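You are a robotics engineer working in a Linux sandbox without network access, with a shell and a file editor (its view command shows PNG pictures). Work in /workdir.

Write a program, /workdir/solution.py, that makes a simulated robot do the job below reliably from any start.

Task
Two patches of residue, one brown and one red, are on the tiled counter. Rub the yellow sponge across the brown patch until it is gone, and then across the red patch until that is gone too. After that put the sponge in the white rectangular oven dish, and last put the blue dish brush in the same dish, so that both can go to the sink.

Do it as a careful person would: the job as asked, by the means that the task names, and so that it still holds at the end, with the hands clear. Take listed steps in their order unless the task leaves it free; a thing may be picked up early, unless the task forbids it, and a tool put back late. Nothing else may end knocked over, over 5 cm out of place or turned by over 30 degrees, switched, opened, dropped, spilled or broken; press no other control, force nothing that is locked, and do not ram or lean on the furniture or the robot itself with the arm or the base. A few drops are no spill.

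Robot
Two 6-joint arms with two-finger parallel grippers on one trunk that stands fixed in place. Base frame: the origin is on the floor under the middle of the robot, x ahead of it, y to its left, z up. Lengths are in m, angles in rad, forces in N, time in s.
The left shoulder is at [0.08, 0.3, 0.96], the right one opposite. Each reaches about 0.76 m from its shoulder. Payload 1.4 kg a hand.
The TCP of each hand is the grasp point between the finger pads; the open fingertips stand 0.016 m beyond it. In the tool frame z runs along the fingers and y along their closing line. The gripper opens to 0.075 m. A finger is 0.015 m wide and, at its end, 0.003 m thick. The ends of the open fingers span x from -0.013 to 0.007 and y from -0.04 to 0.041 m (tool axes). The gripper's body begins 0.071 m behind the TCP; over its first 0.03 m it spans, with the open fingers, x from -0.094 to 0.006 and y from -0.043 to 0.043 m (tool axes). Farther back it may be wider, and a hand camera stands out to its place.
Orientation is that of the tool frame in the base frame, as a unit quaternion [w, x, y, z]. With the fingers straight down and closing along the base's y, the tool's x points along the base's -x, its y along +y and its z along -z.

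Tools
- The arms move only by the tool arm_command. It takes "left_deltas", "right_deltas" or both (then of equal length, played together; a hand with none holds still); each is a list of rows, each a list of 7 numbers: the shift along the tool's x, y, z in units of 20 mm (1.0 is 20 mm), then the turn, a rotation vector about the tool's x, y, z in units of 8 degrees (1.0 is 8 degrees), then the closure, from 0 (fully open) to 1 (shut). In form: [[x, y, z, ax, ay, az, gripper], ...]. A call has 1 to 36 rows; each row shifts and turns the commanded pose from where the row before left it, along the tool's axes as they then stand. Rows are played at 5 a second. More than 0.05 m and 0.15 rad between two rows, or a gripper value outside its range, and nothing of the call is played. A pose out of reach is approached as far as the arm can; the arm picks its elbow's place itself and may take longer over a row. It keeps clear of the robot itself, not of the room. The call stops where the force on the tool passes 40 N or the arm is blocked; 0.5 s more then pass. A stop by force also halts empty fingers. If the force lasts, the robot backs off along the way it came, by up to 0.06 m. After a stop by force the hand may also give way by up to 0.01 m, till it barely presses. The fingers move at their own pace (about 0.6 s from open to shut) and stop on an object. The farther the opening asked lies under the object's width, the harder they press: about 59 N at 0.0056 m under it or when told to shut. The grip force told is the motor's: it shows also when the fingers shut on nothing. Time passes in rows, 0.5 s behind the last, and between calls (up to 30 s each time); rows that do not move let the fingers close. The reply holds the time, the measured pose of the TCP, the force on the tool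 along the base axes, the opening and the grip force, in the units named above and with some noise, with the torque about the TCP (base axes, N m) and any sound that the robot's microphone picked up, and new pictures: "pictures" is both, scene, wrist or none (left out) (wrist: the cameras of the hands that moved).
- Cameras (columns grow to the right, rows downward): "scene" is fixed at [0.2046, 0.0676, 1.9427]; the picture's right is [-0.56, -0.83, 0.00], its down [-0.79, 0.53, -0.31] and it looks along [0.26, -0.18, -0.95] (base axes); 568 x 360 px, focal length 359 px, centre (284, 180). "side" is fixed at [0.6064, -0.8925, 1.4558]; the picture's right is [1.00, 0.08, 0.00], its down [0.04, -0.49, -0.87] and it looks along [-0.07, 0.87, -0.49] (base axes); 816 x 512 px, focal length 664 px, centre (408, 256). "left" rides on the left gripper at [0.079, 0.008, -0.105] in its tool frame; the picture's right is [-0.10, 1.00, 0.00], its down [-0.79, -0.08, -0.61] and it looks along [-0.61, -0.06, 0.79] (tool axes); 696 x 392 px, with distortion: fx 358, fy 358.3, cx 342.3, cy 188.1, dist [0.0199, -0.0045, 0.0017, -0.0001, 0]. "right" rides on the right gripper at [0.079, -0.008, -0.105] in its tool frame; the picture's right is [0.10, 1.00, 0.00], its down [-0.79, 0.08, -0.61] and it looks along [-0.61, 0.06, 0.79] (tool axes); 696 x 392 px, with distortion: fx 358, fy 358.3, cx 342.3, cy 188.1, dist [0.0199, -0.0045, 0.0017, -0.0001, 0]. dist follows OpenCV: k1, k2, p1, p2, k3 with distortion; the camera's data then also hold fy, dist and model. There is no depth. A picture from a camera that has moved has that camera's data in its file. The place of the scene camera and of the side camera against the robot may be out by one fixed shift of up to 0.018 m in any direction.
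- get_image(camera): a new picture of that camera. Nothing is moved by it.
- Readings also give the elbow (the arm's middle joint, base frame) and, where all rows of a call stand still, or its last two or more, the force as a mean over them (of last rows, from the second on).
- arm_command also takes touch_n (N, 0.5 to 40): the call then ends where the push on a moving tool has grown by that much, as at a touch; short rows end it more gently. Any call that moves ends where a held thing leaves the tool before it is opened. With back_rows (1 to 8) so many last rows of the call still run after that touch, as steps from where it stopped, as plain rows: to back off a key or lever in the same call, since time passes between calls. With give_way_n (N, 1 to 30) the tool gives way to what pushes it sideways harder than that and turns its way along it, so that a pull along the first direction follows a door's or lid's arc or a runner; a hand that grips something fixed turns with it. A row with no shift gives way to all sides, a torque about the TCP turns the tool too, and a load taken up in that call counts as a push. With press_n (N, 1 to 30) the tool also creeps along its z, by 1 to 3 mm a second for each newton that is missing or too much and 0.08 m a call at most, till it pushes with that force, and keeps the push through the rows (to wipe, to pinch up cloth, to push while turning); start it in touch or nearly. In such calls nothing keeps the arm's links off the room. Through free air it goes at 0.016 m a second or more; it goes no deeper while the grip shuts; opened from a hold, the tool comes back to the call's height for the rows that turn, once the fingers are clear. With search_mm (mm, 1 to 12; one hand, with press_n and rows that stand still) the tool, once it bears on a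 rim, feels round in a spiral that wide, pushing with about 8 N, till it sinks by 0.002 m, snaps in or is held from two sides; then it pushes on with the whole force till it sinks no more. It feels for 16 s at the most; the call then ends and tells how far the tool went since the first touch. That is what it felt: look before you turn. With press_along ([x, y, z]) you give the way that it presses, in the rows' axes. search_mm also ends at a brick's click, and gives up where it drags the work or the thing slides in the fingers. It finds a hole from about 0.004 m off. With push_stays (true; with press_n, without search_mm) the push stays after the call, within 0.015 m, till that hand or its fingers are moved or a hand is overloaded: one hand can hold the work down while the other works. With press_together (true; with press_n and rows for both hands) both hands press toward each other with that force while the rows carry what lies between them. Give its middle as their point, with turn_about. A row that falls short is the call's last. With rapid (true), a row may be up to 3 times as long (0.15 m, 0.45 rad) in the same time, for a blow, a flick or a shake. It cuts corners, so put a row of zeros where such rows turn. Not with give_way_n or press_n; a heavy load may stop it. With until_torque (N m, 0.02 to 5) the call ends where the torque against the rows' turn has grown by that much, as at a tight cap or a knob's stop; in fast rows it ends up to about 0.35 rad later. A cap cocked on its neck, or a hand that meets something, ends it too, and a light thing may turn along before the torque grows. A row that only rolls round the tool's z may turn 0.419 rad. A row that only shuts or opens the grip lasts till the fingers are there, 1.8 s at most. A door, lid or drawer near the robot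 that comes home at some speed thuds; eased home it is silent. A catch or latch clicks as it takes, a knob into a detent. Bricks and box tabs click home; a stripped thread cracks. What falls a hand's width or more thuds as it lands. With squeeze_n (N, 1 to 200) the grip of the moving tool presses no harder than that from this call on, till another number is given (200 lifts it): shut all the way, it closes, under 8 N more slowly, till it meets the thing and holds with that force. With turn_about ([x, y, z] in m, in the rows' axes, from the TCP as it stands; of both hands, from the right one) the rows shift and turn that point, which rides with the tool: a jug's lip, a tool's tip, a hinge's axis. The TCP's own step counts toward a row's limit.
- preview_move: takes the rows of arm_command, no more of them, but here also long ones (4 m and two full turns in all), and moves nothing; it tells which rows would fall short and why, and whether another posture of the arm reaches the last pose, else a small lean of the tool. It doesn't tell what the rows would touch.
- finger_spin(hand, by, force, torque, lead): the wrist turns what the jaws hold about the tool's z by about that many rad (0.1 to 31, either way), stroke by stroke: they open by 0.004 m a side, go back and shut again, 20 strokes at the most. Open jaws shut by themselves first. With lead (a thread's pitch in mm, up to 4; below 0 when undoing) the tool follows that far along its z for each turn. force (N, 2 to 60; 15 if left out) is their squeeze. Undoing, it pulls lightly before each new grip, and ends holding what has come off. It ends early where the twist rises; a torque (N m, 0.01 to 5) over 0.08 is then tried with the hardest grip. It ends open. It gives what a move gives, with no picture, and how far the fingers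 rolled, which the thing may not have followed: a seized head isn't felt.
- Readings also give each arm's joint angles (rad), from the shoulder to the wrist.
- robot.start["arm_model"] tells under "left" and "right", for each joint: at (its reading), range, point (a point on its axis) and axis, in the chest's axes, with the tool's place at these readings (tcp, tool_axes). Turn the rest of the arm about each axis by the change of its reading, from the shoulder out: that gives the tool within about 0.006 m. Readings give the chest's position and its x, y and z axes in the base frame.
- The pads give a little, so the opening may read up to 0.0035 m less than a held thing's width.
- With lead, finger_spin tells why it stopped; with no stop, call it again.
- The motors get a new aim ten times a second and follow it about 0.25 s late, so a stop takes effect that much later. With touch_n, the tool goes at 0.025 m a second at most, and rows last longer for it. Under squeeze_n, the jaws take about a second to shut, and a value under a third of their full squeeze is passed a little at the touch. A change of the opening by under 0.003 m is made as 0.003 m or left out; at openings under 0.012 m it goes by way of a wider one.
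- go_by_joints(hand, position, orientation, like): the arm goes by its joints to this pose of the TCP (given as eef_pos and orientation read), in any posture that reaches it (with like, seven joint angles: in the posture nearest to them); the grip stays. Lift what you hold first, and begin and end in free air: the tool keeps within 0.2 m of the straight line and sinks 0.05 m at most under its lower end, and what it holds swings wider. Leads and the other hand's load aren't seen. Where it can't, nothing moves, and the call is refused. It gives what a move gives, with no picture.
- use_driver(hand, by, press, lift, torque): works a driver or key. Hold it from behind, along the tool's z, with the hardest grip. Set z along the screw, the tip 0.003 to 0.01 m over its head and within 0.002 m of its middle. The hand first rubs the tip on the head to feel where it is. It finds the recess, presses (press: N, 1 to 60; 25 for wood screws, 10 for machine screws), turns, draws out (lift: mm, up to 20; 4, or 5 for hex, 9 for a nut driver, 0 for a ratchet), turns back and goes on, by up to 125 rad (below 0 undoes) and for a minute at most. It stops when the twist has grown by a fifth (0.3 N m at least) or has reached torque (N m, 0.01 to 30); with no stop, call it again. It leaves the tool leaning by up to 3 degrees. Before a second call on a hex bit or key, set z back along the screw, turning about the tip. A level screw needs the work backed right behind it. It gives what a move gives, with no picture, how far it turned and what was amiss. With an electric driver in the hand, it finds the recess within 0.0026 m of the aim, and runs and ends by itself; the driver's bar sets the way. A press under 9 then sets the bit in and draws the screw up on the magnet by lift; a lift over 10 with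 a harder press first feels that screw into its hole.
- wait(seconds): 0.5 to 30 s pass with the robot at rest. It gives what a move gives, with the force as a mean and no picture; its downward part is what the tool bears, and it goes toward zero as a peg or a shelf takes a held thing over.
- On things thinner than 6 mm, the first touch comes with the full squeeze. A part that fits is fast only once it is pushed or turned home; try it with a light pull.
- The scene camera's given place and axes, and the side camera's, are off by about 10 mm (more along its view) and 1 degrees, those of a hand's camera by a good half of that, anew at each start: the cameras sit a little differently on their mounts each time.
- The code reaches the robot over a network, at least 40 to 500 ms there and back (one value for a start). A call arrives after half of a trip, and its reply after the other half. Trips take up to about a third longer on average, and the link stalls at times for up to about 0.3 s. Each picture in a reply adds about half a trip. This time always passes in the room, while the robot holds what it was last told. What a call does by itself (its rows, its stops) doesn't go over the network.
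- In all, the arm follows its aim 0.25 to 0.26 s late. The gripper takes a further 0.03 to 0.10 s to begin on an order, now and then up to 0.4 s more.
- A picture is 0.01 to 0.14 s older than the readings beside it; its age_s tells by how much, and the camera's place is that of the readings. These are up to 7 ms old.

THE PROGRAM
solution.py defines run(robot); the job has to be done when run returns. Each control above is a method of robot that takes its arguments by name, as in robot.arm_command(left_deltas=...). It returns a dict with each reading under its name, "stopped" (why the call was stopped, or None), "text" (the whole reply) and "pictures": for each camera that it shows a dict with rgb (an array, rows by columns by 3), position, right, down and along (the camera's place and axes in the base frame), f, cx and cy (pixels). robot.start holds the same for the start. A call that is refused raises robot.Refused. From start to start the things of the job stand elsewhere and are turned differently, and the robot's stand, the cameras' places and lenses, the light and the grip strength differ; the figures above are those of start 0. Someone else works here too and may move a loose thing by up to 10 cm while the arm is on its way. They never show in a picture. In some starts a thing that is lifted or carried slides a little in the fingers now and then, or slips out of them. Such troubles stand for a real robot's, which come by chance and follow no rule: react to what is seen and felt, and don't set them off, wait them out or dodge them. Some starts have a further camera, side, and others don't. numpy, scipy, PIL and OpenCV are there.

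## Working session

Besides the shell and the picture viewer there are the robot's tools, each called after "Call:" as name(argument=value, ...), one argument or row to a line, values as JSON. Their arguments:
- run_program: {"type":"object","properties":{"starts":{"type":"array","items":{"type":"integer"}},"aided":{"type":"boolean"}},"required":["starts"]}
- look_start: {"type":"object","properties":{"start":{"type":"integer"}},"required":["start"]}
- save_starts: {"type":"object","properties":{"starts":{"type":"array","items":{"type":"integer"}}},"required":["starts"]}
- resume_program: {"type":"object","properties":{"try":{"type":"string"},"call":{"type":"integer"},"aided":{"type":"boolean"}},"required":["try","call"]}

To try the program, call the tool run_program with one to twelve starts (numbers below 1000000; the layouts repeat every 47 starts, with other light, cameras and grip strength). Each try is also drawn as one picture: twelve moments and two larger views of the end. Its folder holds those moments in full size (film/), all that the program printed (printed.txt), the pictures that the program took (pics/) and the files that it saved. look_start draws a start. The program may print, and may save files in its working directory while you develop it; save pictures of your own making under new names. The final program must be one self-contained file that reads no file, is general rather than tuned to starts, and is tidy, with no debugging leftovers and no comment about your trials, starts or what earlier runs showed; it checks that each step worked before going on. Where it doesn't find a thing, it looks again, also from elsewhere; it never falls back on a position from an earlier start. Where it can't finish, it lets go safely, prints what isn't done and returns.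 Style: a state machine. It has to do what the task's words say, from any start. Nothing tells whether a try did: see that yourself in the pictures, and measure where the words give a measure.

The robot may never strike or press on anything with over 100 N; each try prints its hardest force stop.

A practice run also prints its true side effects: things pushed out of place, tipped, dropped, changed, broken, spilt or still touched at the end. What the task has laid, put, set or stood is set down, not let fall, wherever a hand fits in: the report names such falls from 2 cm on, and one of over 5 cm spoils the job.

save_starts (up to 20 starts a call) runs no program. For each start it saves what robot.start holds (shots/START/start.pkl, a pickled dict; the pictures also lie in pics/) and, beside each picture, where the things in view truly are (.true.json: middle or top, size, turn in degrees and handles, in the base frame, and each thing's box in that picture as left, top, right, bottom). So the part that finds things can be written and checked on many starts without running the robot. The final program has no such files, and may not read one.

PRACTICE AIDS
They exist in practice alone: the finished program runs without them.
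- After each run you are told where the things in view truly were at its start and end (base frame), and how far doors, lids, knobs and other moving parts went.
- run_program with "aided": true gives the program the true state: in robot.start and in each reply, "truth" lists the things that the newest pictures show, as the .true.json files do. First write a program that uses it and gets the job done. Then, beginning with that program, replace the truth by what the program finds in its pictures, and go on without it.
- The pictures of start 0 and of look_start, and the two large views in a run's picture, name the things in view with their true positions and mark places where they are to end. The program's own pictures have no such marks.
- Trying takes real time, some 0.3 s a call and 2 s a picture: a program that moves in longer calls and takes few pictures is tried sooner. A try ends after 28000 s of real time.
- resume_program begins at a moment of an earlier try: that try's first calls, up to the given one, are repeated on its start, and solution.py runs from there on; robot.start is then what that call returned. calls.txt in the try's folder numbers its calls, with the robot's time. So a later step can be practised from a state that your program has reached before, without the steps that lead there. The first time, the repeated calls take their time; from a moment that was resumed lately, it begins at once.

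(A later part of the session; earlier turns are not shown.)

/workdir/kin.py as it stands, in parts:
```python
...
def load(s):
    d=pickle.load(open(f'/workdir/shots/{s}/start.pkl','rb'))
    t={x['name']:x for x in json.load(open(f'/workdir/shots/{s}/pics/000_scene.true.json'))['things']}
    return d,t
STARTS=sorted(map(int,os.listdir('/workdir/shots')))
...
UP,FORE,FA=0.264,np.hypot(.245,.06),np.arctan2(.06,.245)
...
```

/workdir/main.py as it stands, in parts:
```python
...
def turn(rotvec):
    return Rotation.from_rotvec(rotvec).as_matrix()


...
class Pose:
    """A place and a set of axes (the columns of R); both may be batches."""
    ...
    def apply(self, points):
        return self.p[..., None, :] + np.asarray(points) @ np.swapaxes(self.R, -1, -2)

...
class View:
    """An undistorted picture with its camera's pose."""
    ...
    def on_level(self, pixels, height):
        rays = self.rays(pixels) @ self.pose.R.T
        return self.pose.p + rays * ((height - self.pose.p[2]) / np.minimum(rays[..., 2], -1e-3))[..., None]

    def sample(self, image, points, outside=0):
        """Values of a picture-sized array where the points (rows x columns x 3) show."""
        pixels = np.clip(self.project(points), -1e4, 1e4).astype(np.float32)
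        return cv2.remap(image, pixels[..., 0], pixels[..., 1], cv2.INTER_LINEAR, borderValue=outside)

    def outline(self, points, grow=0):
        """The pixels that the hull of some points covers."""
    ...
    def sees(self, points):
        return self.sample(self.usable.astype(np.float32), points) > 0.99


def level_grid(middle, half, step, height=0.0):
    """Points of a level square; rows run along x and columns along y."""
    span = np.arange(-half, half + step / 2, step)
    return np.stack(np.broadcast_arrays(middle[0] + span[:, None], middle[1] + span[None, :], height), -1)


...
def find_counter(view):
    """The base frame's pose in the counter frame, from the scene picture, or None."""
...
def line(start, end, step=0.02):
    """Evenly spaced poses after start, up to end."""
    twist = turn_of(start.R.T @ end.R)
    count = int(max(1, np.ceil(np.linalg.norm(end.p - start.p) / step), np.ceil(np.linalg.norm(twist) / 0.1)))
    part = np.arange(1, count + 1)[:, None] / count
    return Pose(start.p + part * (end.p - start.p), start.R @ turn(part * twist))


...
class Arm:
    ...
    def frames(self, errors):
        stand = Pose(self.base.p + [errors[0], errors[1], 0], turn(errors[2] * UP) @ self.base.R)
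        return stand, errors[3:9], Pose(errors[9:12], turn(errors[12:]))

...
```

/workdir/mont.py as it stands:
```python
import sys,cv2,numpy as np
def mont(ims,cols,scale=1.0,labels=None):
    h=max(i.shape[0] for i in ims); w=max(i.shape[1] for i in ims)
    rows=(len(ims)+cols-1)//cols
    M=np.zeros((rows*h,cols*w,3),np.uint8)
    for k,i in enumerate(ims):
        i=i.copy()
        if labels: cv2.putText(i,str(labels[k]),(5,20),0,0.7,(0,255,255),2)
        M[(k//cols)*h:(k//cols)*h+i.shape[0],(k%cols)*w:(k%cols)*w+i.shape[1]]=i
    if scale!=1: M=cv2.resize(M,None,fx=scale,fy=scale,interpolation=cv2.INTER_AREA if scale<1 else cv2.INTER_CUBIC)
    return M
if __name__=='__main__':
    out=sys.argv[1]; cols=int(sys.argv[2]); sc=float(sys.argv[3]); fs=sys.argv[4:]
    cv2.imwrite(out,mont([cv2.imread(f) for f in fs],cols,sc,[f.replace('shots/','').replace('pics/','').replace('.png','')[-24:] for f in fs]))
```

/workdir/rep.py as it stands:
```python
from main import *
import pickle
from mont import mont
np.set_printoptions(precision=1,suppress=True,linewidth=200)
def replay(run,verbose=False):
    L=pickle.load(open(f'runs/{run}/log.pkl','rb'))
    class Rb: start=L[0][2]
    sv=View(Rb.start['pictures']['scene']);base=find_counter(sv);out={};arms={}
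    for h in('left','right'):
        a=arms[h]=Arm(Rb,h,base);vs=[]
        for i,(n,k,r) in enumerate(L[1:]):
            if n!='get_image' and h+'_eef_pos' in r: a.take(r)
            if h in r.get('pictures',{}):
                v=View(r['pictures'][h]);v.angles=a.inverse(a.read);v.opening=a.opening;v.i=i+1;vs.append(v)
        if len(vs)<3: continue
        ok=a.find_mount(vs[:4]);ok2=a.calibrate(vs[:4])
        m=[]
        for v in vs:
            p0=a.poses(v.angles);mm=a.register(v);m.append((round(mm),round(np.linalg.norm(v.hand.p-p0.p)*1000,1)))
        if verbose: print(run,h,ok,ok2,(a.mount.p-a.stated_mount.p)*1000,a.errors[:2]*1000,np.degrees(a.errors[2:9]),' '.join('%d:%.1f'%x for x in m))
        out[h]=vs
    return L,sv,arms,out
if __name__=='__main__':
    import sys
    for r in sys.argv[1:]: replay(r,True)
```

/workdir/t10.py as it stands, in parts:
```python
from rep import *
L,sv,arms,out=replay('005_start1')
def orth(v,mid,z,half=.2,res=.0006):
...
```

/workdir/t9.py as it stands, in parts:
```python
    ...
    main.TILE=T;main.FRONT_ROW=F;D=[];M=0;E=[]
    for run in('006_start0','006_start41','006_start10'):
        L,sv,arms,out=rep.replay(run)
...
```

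View /workdir/v/a.png

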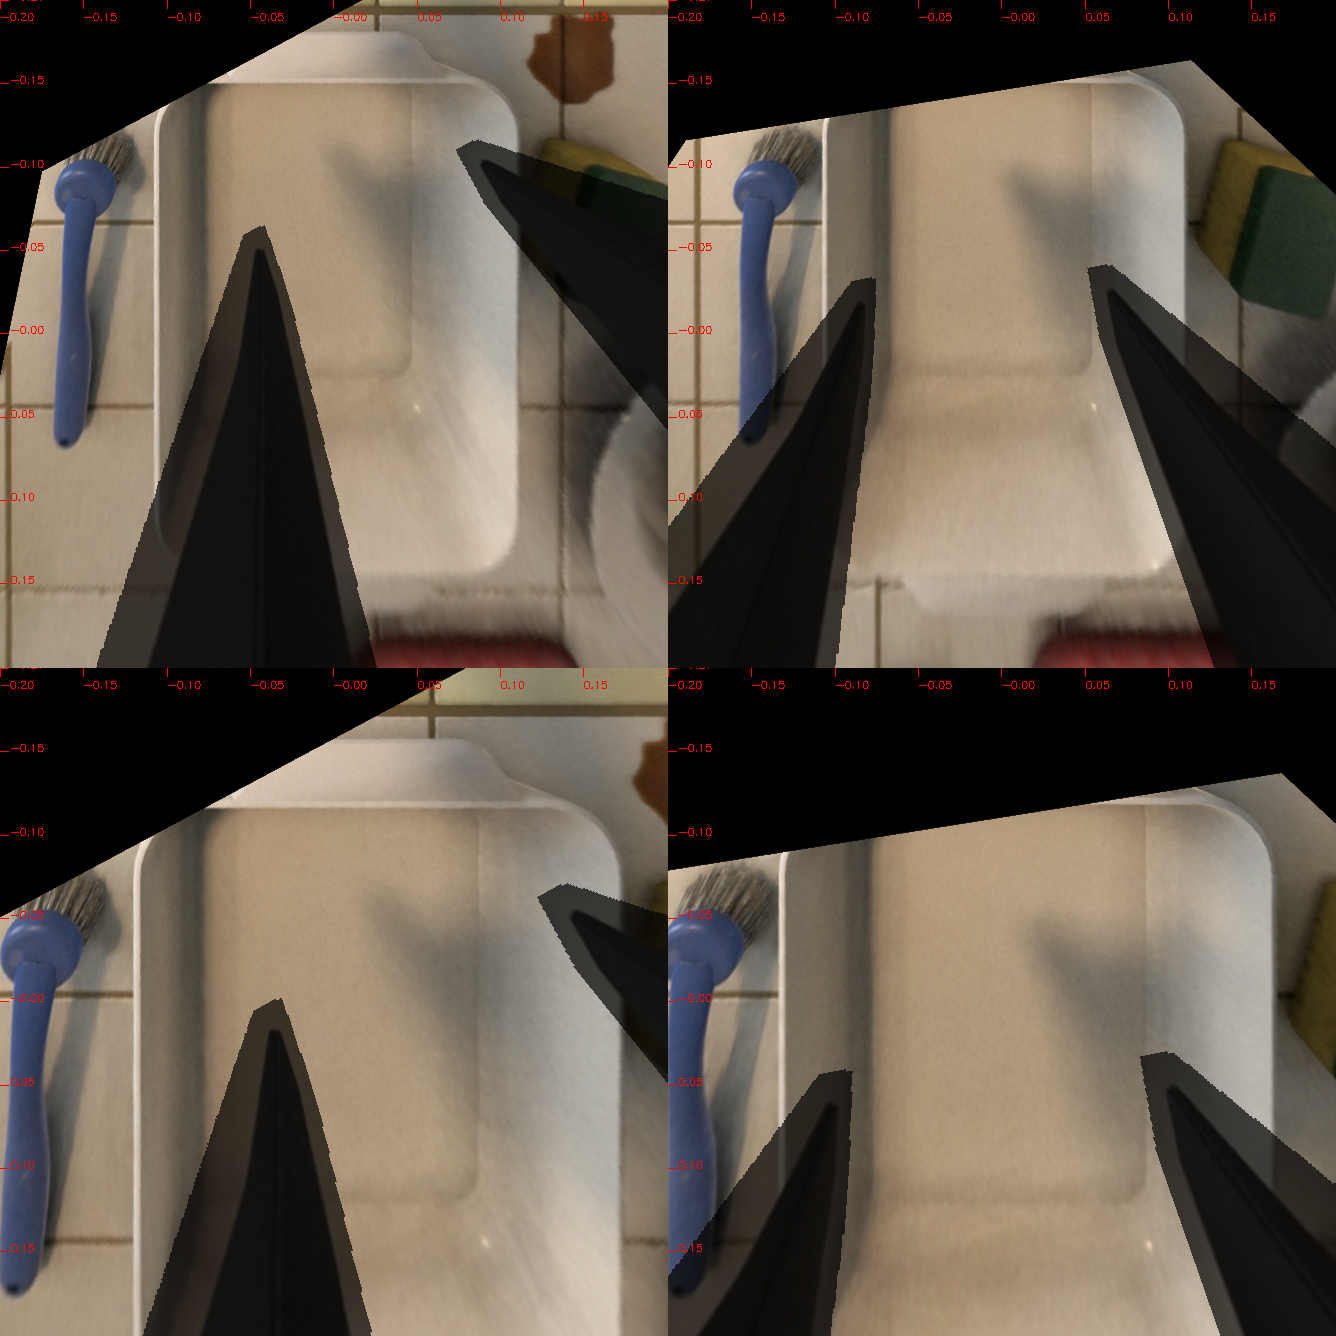

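```bash
cd /workdir; cat > t11.py <<'E'
from rep import *
from kin import load,STARTS
import matplotlib
E
python3 -c "import matplotlib" ; cat > t11.py <<'E'
from rep import *
from kin import load,STARTS
def tint(v):
    g=level_grid([.2,v.on_level(v.centre*[1,.6],0)[1]],.2,.005);px=v.sample(v.rgb,g)[v.sees(g)].astype('f4');px=px[px.sum(1)>np.percentile(px.sum(1),35)]
    ref=np.median(px,0);c=np.log((cv2.GaussianBlur(v.rgb.astype('f4'),(0,0),.7)+4)/(ref+4));return c,ref
def plot(items,name):
    im=np.full((800,1100,3),255,'u1')
    for c,rgb in items:
        x=((c[:,0]-c[:,1])*300+400).astype(int).clip(0,1099);y=((c[:,2]-c[:,1])*-300+350).astype(int).clip(0,799);im[y,x]=rgb[:,::-1]
    for k in np.arange(-1.2,2.2,.2):
        cv2.line(im,(int(400+k*300),0),(int(400+k*300),800),(200,200,200));cv2.putText(im,'%.1f'%k,(int(400+k*300),12),0,.4,(0,0,0));cv2.line(im,(0,int(350-k*300)),(1100,int(350-k*300)),(200,200,200));cv2.putText(im,'%.1f'%k,(0,int(350-k*300)),0,.4,(0,0,0))
    return im
it=[]
for s in STARTS:
    v=View(load(s)[0]['pictures']['scene']);find_counter(v);c,ref=tint(v)
    m=v.outline(np.array([[-.04,-.5,0],[-.04,.5,0],[.5,.5,0],[.5,-.5,0]]))
    it.append((c[m][::3],(v.rgb[m][::3]/ref*200).clip(0,255)))
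A=plot(it,'');it=[]
for run in('005_start1','005_start0','005_start8','005_start21','006_start41','006_start10'):
    L,sv,arms,out=replay(run)
    for vs in out.values():
        for v in vs[:6]:
            c,ref=tint(v);m=v.outline(np.array([[x,y,0] for x in np.arange(-.04,.4,.02) for y in np.arange(-.5,.5,.02)]))&v.usable;it.append((c[m][::5],(v.rgb[m][::5]/ref*200).clip(0,255)))
cv2.imwrite('v/a.png',mont([A,plot(it,'')],2,.85))
# brush side view from the triangulated views
L,sv,arms,out=replay('006_start10')
a=arms['right'];st=a.frames(a.errors)[0]
ims=[]
B=Pose(st.apply([[.55,-.353,.912]])[0],st.R@turn(np.radians(-162)*UP))
g=B.apply(np.stack(np.meshgrid(np.arange(-.14,.14,.001),np.arange(-.04,.04,.001),np.arange(0,.05,.001),indexing='ij'),-1).reshape(-1,3)).reshape(280 if 0 else -1,80*50,3)
vote=0;cnt=0
for v in out['right'][:17]+[sv]:
    c,ref=tint(v);blue=((c[...,2]-c[...,0])>.55).astype('f4');ok=v.sees(g)
    vote=vote+(v.sample(blue,g)>.5)*ok;cnt=cnt+ok
occ=((vote>=cnt*.92)&(cnt>3)).reshape(-1,80,50)
for i in range(0,occ.shape[0],10):
    y,z=np.nonzero(occ[i])
    if len(y): print(i-140,'y',y.min()-40,y.max()-40,'z',z.min(),z.max(),end=' | ')
E
python3 t11.py
```

```text
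-120 y -13 -6 z 0 9 | -110 y -16 2 z 0 13 | -100 y -17 4 z 0 17 | -90 y -18 4 z 0 19 | -80 y -18 4 z 0 22 | -70 y -19 6 z 0 24 | -60 y -21 6 z 0 26 | -50 y -22 6 z 0 31 | -40 y -22 6 z 2 32 | -30 y -23 0 z 5 35 | -20 y -24 0 z 11 37 | -10 y -22 0 z 14 35 | 0 y -15 -1 z 15 32 | 10 y -14 -2 z 19 34 | 20 y -14 -3 z 21 36 | 30 y -14 -3 z 22 38 | 40 y -14 -2 z 22 40 | 50 y -18 -2 z 23 44 | 60 y -19 -1 z 22 47 | 70 y -16 -1 z 21 45 | 80 y -16 8 z 3 45 | 90 y -21 9 z 5 46 | 100 y -25 11 z 12 46 | 110 y -26 9 z 19 48 | 120 y -21 -7 z 28 49 | Traceback (most recent call last):
  File "<string>", line 1, in <module>
    import matplotlib
ModuleNotFoundError: No module named 'matplotlib'
```

View /workdir/v/a.png

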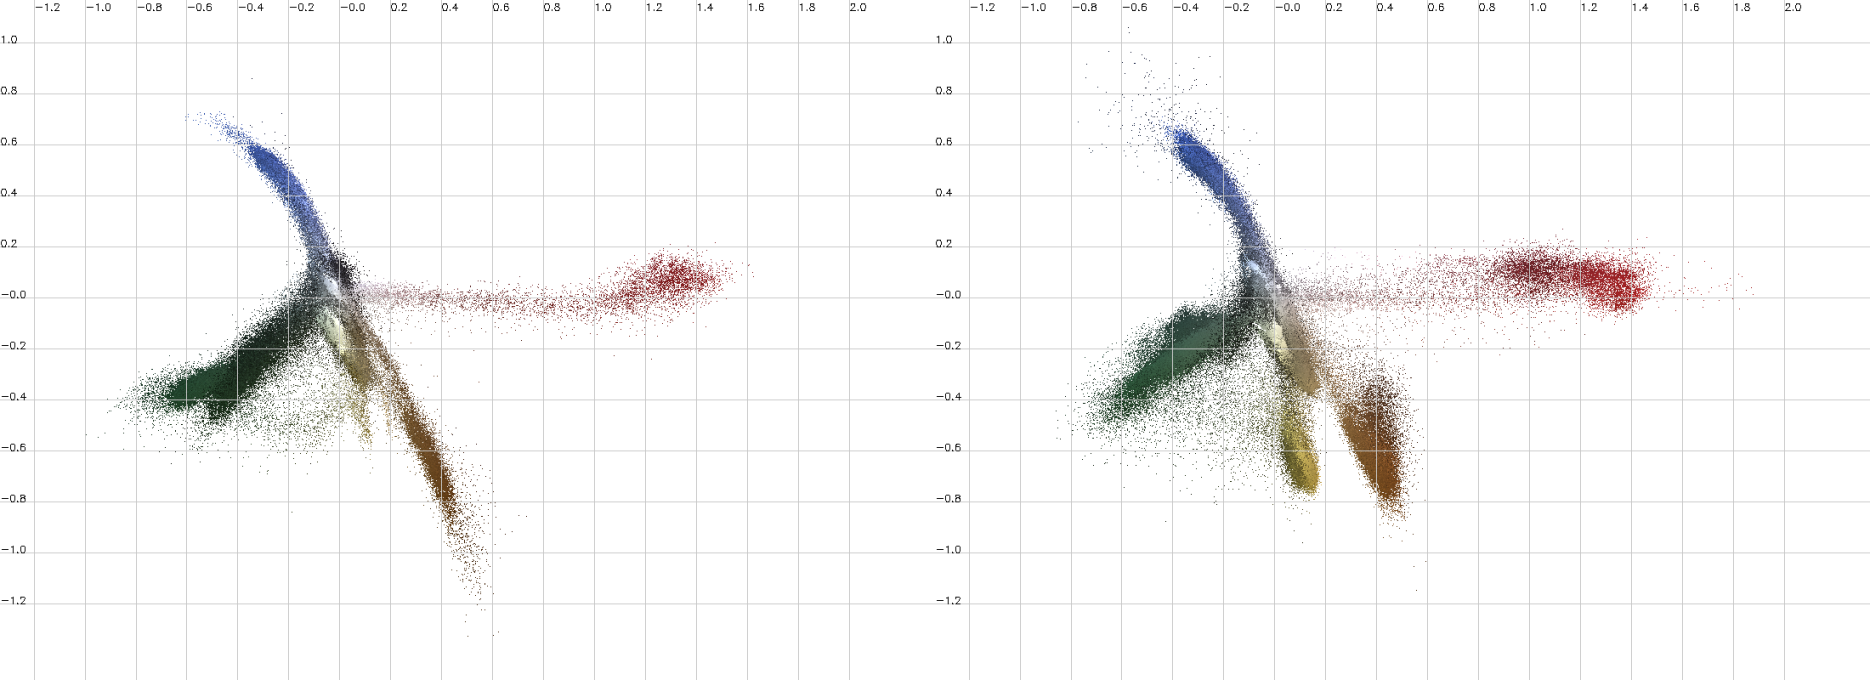

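```bash
cd /workdir && ls && cat src/0_head.py src/a_view.py
```

```text
__pycache__
build.sh
dev.py
kin.py
main.py
mont.py
obs.pkl
pics
rep.py
runs
shots
solution.py
src
start0
t1.py
t10.py
t11.py
t2.py
t3.py
t4.py
t5.py
t6.py
t7.py
t8.py
t9.py
v
import cv2
import numpy as np
from scipy.optimize import least_squares
from scipy.spatial.transform import Rotation

COUNTER_HEIGHT = 0.912
TILE = 0.1524
FRONT_ROW = 0.175


FULL_OPENING = 0.075
SHOULDER_OFFSET, UPPER_ARM, FOREARM, WRIST_LINK = 0.02, 0.264, 0.2522, 0.074
WRIST_TO_TCP = np.array([0.044, 0.0, 0.1663])
JOINT_LOW = np.array([-2.5, -1.5, 0.27, 1.39, -1.5, -2.05])
JOINT_HIGH = np.array([2.5, 2.0, 2.8, 4.4, 1.5, 2.05])
ERROR_SPREAD = np.array([0.018, 0.018, 0.015] + [0.012, 0.012, 0.018, 0.04, 0.04, 0.04] + [0.0012] * 3 + [0.008] * 3)
POSE_PLAY = np.array([0.001] * 3 + [0.004] * 3)
FINGERTIP = np.array([0.006, 0.0017, 0.014])
FINGER = np.array([[0.007, 0, 0.016], [0.007, 0.003, 0.016], [-0.008, 0, 0.016], [-0.008, 0.003, 0.016],
                   [0.013, 0, -0.06], [0.013, 0.025, -0.06], [-0.05, 0, -0.035], [-0.05, 0.012, -0.06]])


# --------------------------------------------------------------------------
# Geometry and cameras
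#
# Everything is planned in the counter frame: z = 0 is the tiled top, x = 0 the
# grout line behind the front trim, and x runs from there to the wall.
# --------------------------------------------------------------------------

UP = np.array([0.0, 0.0, 1.0])


def turn(rotvec):
    return Rotation.from_rotvec(rotvec).as_matrix()


def turn_of(matrix):
    return Rotation.from_matrix(matrix).as_rotvec()


def heading(angle):
    return np.array([np.cos(angle), np.sin(angle), 0.0])


def wrap(angle, period=2 * np.pi):
    return (angle + period / 2) % period - period / 2


class Pose:
    """A place and a set of axes (the columns of R); both may be batches."""

    def __init__(self, p, R):
        self.p, self.R = np.asarray(p, float), np.asarray(R, float)

    def __matmul__(self, other):
        return Pose(self.p + (self.R @ other.p[..., None])[..., 0], self.R @ other.R)

    def __getitem__(self, index):
        return Pose(self.p[index], self.R[index])

    def inverse(self):
        back = np.swapaxes(self.R, -1, -2)
        return Pose(-(back @ self.p[..., None])[..., 0], back)

    def apply(self, points):
        return self.p[..., None, :] + np.asarray(points) @ np.swapaxes(self.R, -1, -2)

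    def shifted(self, shift):
        return Pose(self.p + shift, self.R)


class View:
    """An undistorted picture with its camera's pose."""

    def __init__(self, picture):
        self.f = picture["f"]
        self.centre = np.array([picture["cx"], picture["cy"]]) - 0.5
        self.rgb = np.ascontiguousarray(picture["rgb"], dtype=np.uint8)
        if "dist" in picture:
            lens = np.array([[self.f, 0, self.centre[0]], [0, picture["fy"], self.centre[1]], [0, 0, 1]])
            ideal = np.array([[self.f, 0, self.centre[0]], [0, self.f, self.centre[1]], [0, 0, 1]])
            maps = cv2.initUndistortRectifyMap(lens, np.array(picture["dist"], float), None, ideal,
                                               self.rgb.shape[1::-1], cv2.CV_32FC1)
            self.rgb = cv2.remap(self.rgb, *maps, cv2.INTER_LINEAR, borderMode=cv2.BORDER_REPLICATE)
        axes = np.column_stack([picture["right"], picture["down"], picture["along"]])
        self.given = Pose(picture["position"], Rotation.from_matrix(axes).as_matrix())
        self.pose = self.given
        self.usable = np.ones(self.rgb.shape[:2], bool)

    def project(self, points):
        local = (np.asarray(points) - self.pose.p) @ self.pose.R
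        return self.centre + self.f * local[..., :2] / np.maximum(local[..., 2:], 1e-4)

    def rays(self, pixels):
        flat = (np.asarray(pixels) - self.centre) / self.f
        return np.concatenate([flat, np.ones_like(flat[..., :1])], -1)

    def on_level(self, pixels, height):
        rays = self.rays(pixels) @ self.pose.R.T
        return self.pose.p + rays * ((height - self.pose.p[2]) / np.minimum(rays[..., 2], -1e-3))[..., None]

    def sample(self, image, points, outside=0):
        """Values of a picture-sized array where the points (rows x columns x 3) show."""
        pixels = np.clip(self.project(points), -1e4, 1e4).astype(np.float32)
        return cv2.remap(image, pixels[..., 0], pixels[..., 1], cv2.INTER_LINEAR, borderValue=outside)

    def outline(self, points, grow=0):
        """The pixels that the hull of some points covers."""
        mask = np.zeros(self.rgb.shape[:2], np.uint8)
        ahead = points[(points - self.pose.p) @ self.pose.R[:, 2] > 0.01]
        if len(ahead) > 2:
            hull = cv2.convexHull(np.clip(self.project(ahead), -2e4, 2e4).round().astype(np.int32))
            cv2.fillConvexPoly(mask, hull, 1)
        return cv2.dilate(mask, np.ones((2 * grow + 1,) * 2, np.uint8)) > 0

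    def sees(self, points):
        return self.sample(self.usable.astype(np.float32), points) > 0.99


def level_grid(middle, half, step, height=0.0):
    """Points of a level square; rows run along x and columns along y."""
    span = np.arange(-half, half + step / 2, step)
    return np.stack(np.broadcast_arrays(middle[0] + span[:, None], middle[1] + span[None, :], height), -1)


# --------------------------------------------------------------------------
# Finding a camera's true pose from the grout lines
# --------------------------------------------------------------------------

def grout_points(view, grid):
    """Thin dark lines on a level grid: their points, normals (x, y) and contrast."""
    step = grid[1, 0, 0] - grid[0, 0, 0]
    grey = np.log(view.rgb.astype(np.float32).mean(2) + 6)
    flat = cv2.GaussianBlur(view.sample(grey, grid), (0, 0), 0.0016 / step)
    wide = cv2.GaussianBlur(flat, (0, 0), 0.0016 / step)
    dx, dy = np.gradient(wide)
    (dxx, dxy), dyy = np.gradient(dx), np.gradient(dy, axis=1)
    smooth = lambda a: cv2.GaussianBlur(a, (0, 0), 0.002 / step)
    angle = 0.5 * np.arctan2(2 * smooth(dxy), smooth(dxx - dyy))
    nx, ny = np.cos(angle), np.sin(angle)
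    rows, cols = np.indices(flat.shape, np.float32)
    beside = lambda d: cv2.remap(flat, cols + np.float32(d) * ny, rows + np.float32(d) * nx, cv2.INTER_LINEAR)
    before, after = beside(-1), beside(1)
    left, right = beside(-0.007 / step), beside(0.007 / step)
    contrast = np.minimum(left, right) - flat
    size = 2 * int(0.01 / step) + 1
    seen = cv2.erode(view.sees(grid).astype(np.uint8), np.ones((size, size), np.uint8)) > 0
    keep = seen & (flat < before) & (flat <= after) & (contrast > 0.06) & (abs(left - right) < 0.3)
    offset = 0.5 * (before - after)[keep] / (before + after - 2 * flat)[keep]
    normals = np.column_stack([nx[keep], ny[keep]])
    points = grid[keep]
    points[:, :2] += normals * (offset * step)[:, None]
    return points, normals, contrast[keep]


def nearest_line(value, family):
    """The nearest grout line of constant x (family 0) or constant y (family 1)."""
    across = FRONT_ROW + TILE * np.maximum(np.round((value - FRONT_ROW) / TILE), 0)
    across = np.where(value < FRONT_ROW / 2, 0.0, across)
    return np.where(family == 0, across, TILE * np.round(value / TILE))


def fit_to_grout(view, grid, pivot, prior, tries=1):
    """Move view.pose, turning about the pivot, until its grout lines lie on the tiling.

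    prior is the covariance of the pose's error (three shifts, three turns). Returns
    the change, the covariance left and the fit's merit, or None if too little fits.
    """
    points, normals, contrast = grout_points(view, grid)
    keep = (abs(normals).max(1) > 0.93) & (points[:, 0] > -0.04) & (contrast > 0.1)
    pick = np.flatnonzero(keep)[::max(1, keep.sum() // 600)]
    if len(pick) < 50:
        return None
    family = abs(normals[pick]).argmax(1)
    rays = points[pick] - view.pose.p
    rays /= np.linalg.norm(rays, axis=1)[:, None]
    lever, index, stiffness = view.pose.p - pivot, np.arange(len(pick)), np.linalg.inv(prior)

    def misses(changes):
        """For each of some pose changes, how far each point is off its line, in pixels."""
        R = turn(changes[:, 3:])
        eye = pivot + changes[:, :3] + R @ lever
        turned = rays @ np.swapaxes(R, 1, 2)
        reach = eye[:, 2:] / np.maximum(-turned[..., 2], 0.02)
        along = reach * turned[:, index, family]
        value = eye[:, family] + along
        footprint = reach / view.f * np.hypot(1, along / eye[:, 2:])
        return (value - nearest_line(value, family)) / np.hypot(footprint, 0.0005)

    def merit(changes, width):
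        return np.exp(-0.5 * (misses(changes) / width) ** 2).sum(1) - 3 * (changes @ stiffness * changes).sum(1)

    def settle(change):
        for width in (14, 10, 7, 5, 3.5, 2.5, 2, 1.5, 1.2, 1.2):
            trial = misses(change + np.vstack([np.zeros(6), 1e-5 * np.eye(6)]))
            slope = np.clip((trial[1:] - trial[0]).T / 1e-5, -3000, 3000)
            weight = 0.2 / width ** 2 / (1 + (trial[0] / width) ** 2) ** 2
            normal = slope.T @ (slope * weight[:, None]) + stiffness
            change = change - np.linalg.solve(normal, slope.T @ (weight * trial[0]) + stiffness @ change)
        return change, np.linalg.inv(normal), merit(change[None], 1.5)[0]

    guesses = np.random.default_rng(0).multivariate_normal(np.zeros(6), prior, 50 * tries)
    guesses = np.vstack([np.zeros(6), guesses[np.argsort(-merit(guesses, 8))[:tries - 1]]])
    change, covariance, worth = max(map(settle, guesses), key=lambda found: found[2])
    on_line = abs(misses(change[None])[0]) < 2
    if worth < 40 or on_line.mean() < 0.35:
        return None
    R = turn(change[3:])
    view.pose = Pose(pivot + change[:3] + R @ lever, R @ view.pose.R)
    return change, covariance, worth


def find_counter(view):
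    """The base frame's pose in the counter frame, from the scene picture, or None."""
    view.pose = view.given.shifted(-COUNTER_HEIGHT * UP)
    below = view.on_level(view.centre, 0.0)
    points, normals, contrast = grout_points(view, level_grid(below, 0.8, 0.002))
    weight = np.clip(contrast - 0.08, 0, 0.2)
    colour = cv2.GaussianBlur(view.rgb.astype(np.float32), (0, 0), 0.7)
    yellow = np.log((colour[..., 0] + colour[..., 1] + 10) / (2 * colour[..., 2] + 10))

    def beat(angle):
        across = abs(normals @ heading(angle)[:2]) > 0.97
        return (weight[across] * np.exp(2j * np.pi * (points[across] @ heading(angle)) / TILE)).sum()

    angles = np.radians(np.arange(0, 90, 0.5))
    square = angles[np.argmax([abs(beat(a)) * abs(beat(a + np.pi / 2)) for a in angles])]
    best = (0.0, None)
    for angle in square + np.pi / 2 * np.arange(4):
        inward, along = heading(angle), heading(angle + np.pi / 2)
        first = np.angle(beat(angle)) / (2 * np.pi) * TILE - FRONT_ROW
        side = np.angle(beat(angle + np.pi / 2)) / (2 * np.pi) * TILE
        side += TILE * np.round((below @ along - side) / TILE)
        for front in first + TILE * np.arange(3, 6):
            frame = Pose(front * inward + side * along, turn(angle * UP))
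            strips = np.stack(np.broadcast_arrays(np.array([[-0.022], [0.03]]), np.arange(-0.6, 0.6, 0.01), 0.0), -1)
            strips = frame.p + strips @ frame.R.T
            tone = view.sample(yellow, strips)
            trim = np.clip(tone[0] - tone[1], -0.15, 0.15)[view.sees(strips).all(0)].sum()
            if trim > best[0]:
                best = (trim, frame)
    if best[1] is None:
        return None
    base = best[1].shifted(COUNTER_HEIGHT * UP).inverse()
    view.pose = base @ view.given
    middle = view.on_level(view.centre, 0.0)
    grid = level_grid([0.3, middle[1]], 0.6, 0.002)[140:-140]
    if fit_to_grout(view, grid, middle, np.diag([0.012] * 3 + [0.02] * 3) ** 2, 4) is None:
        return None
    return base
```

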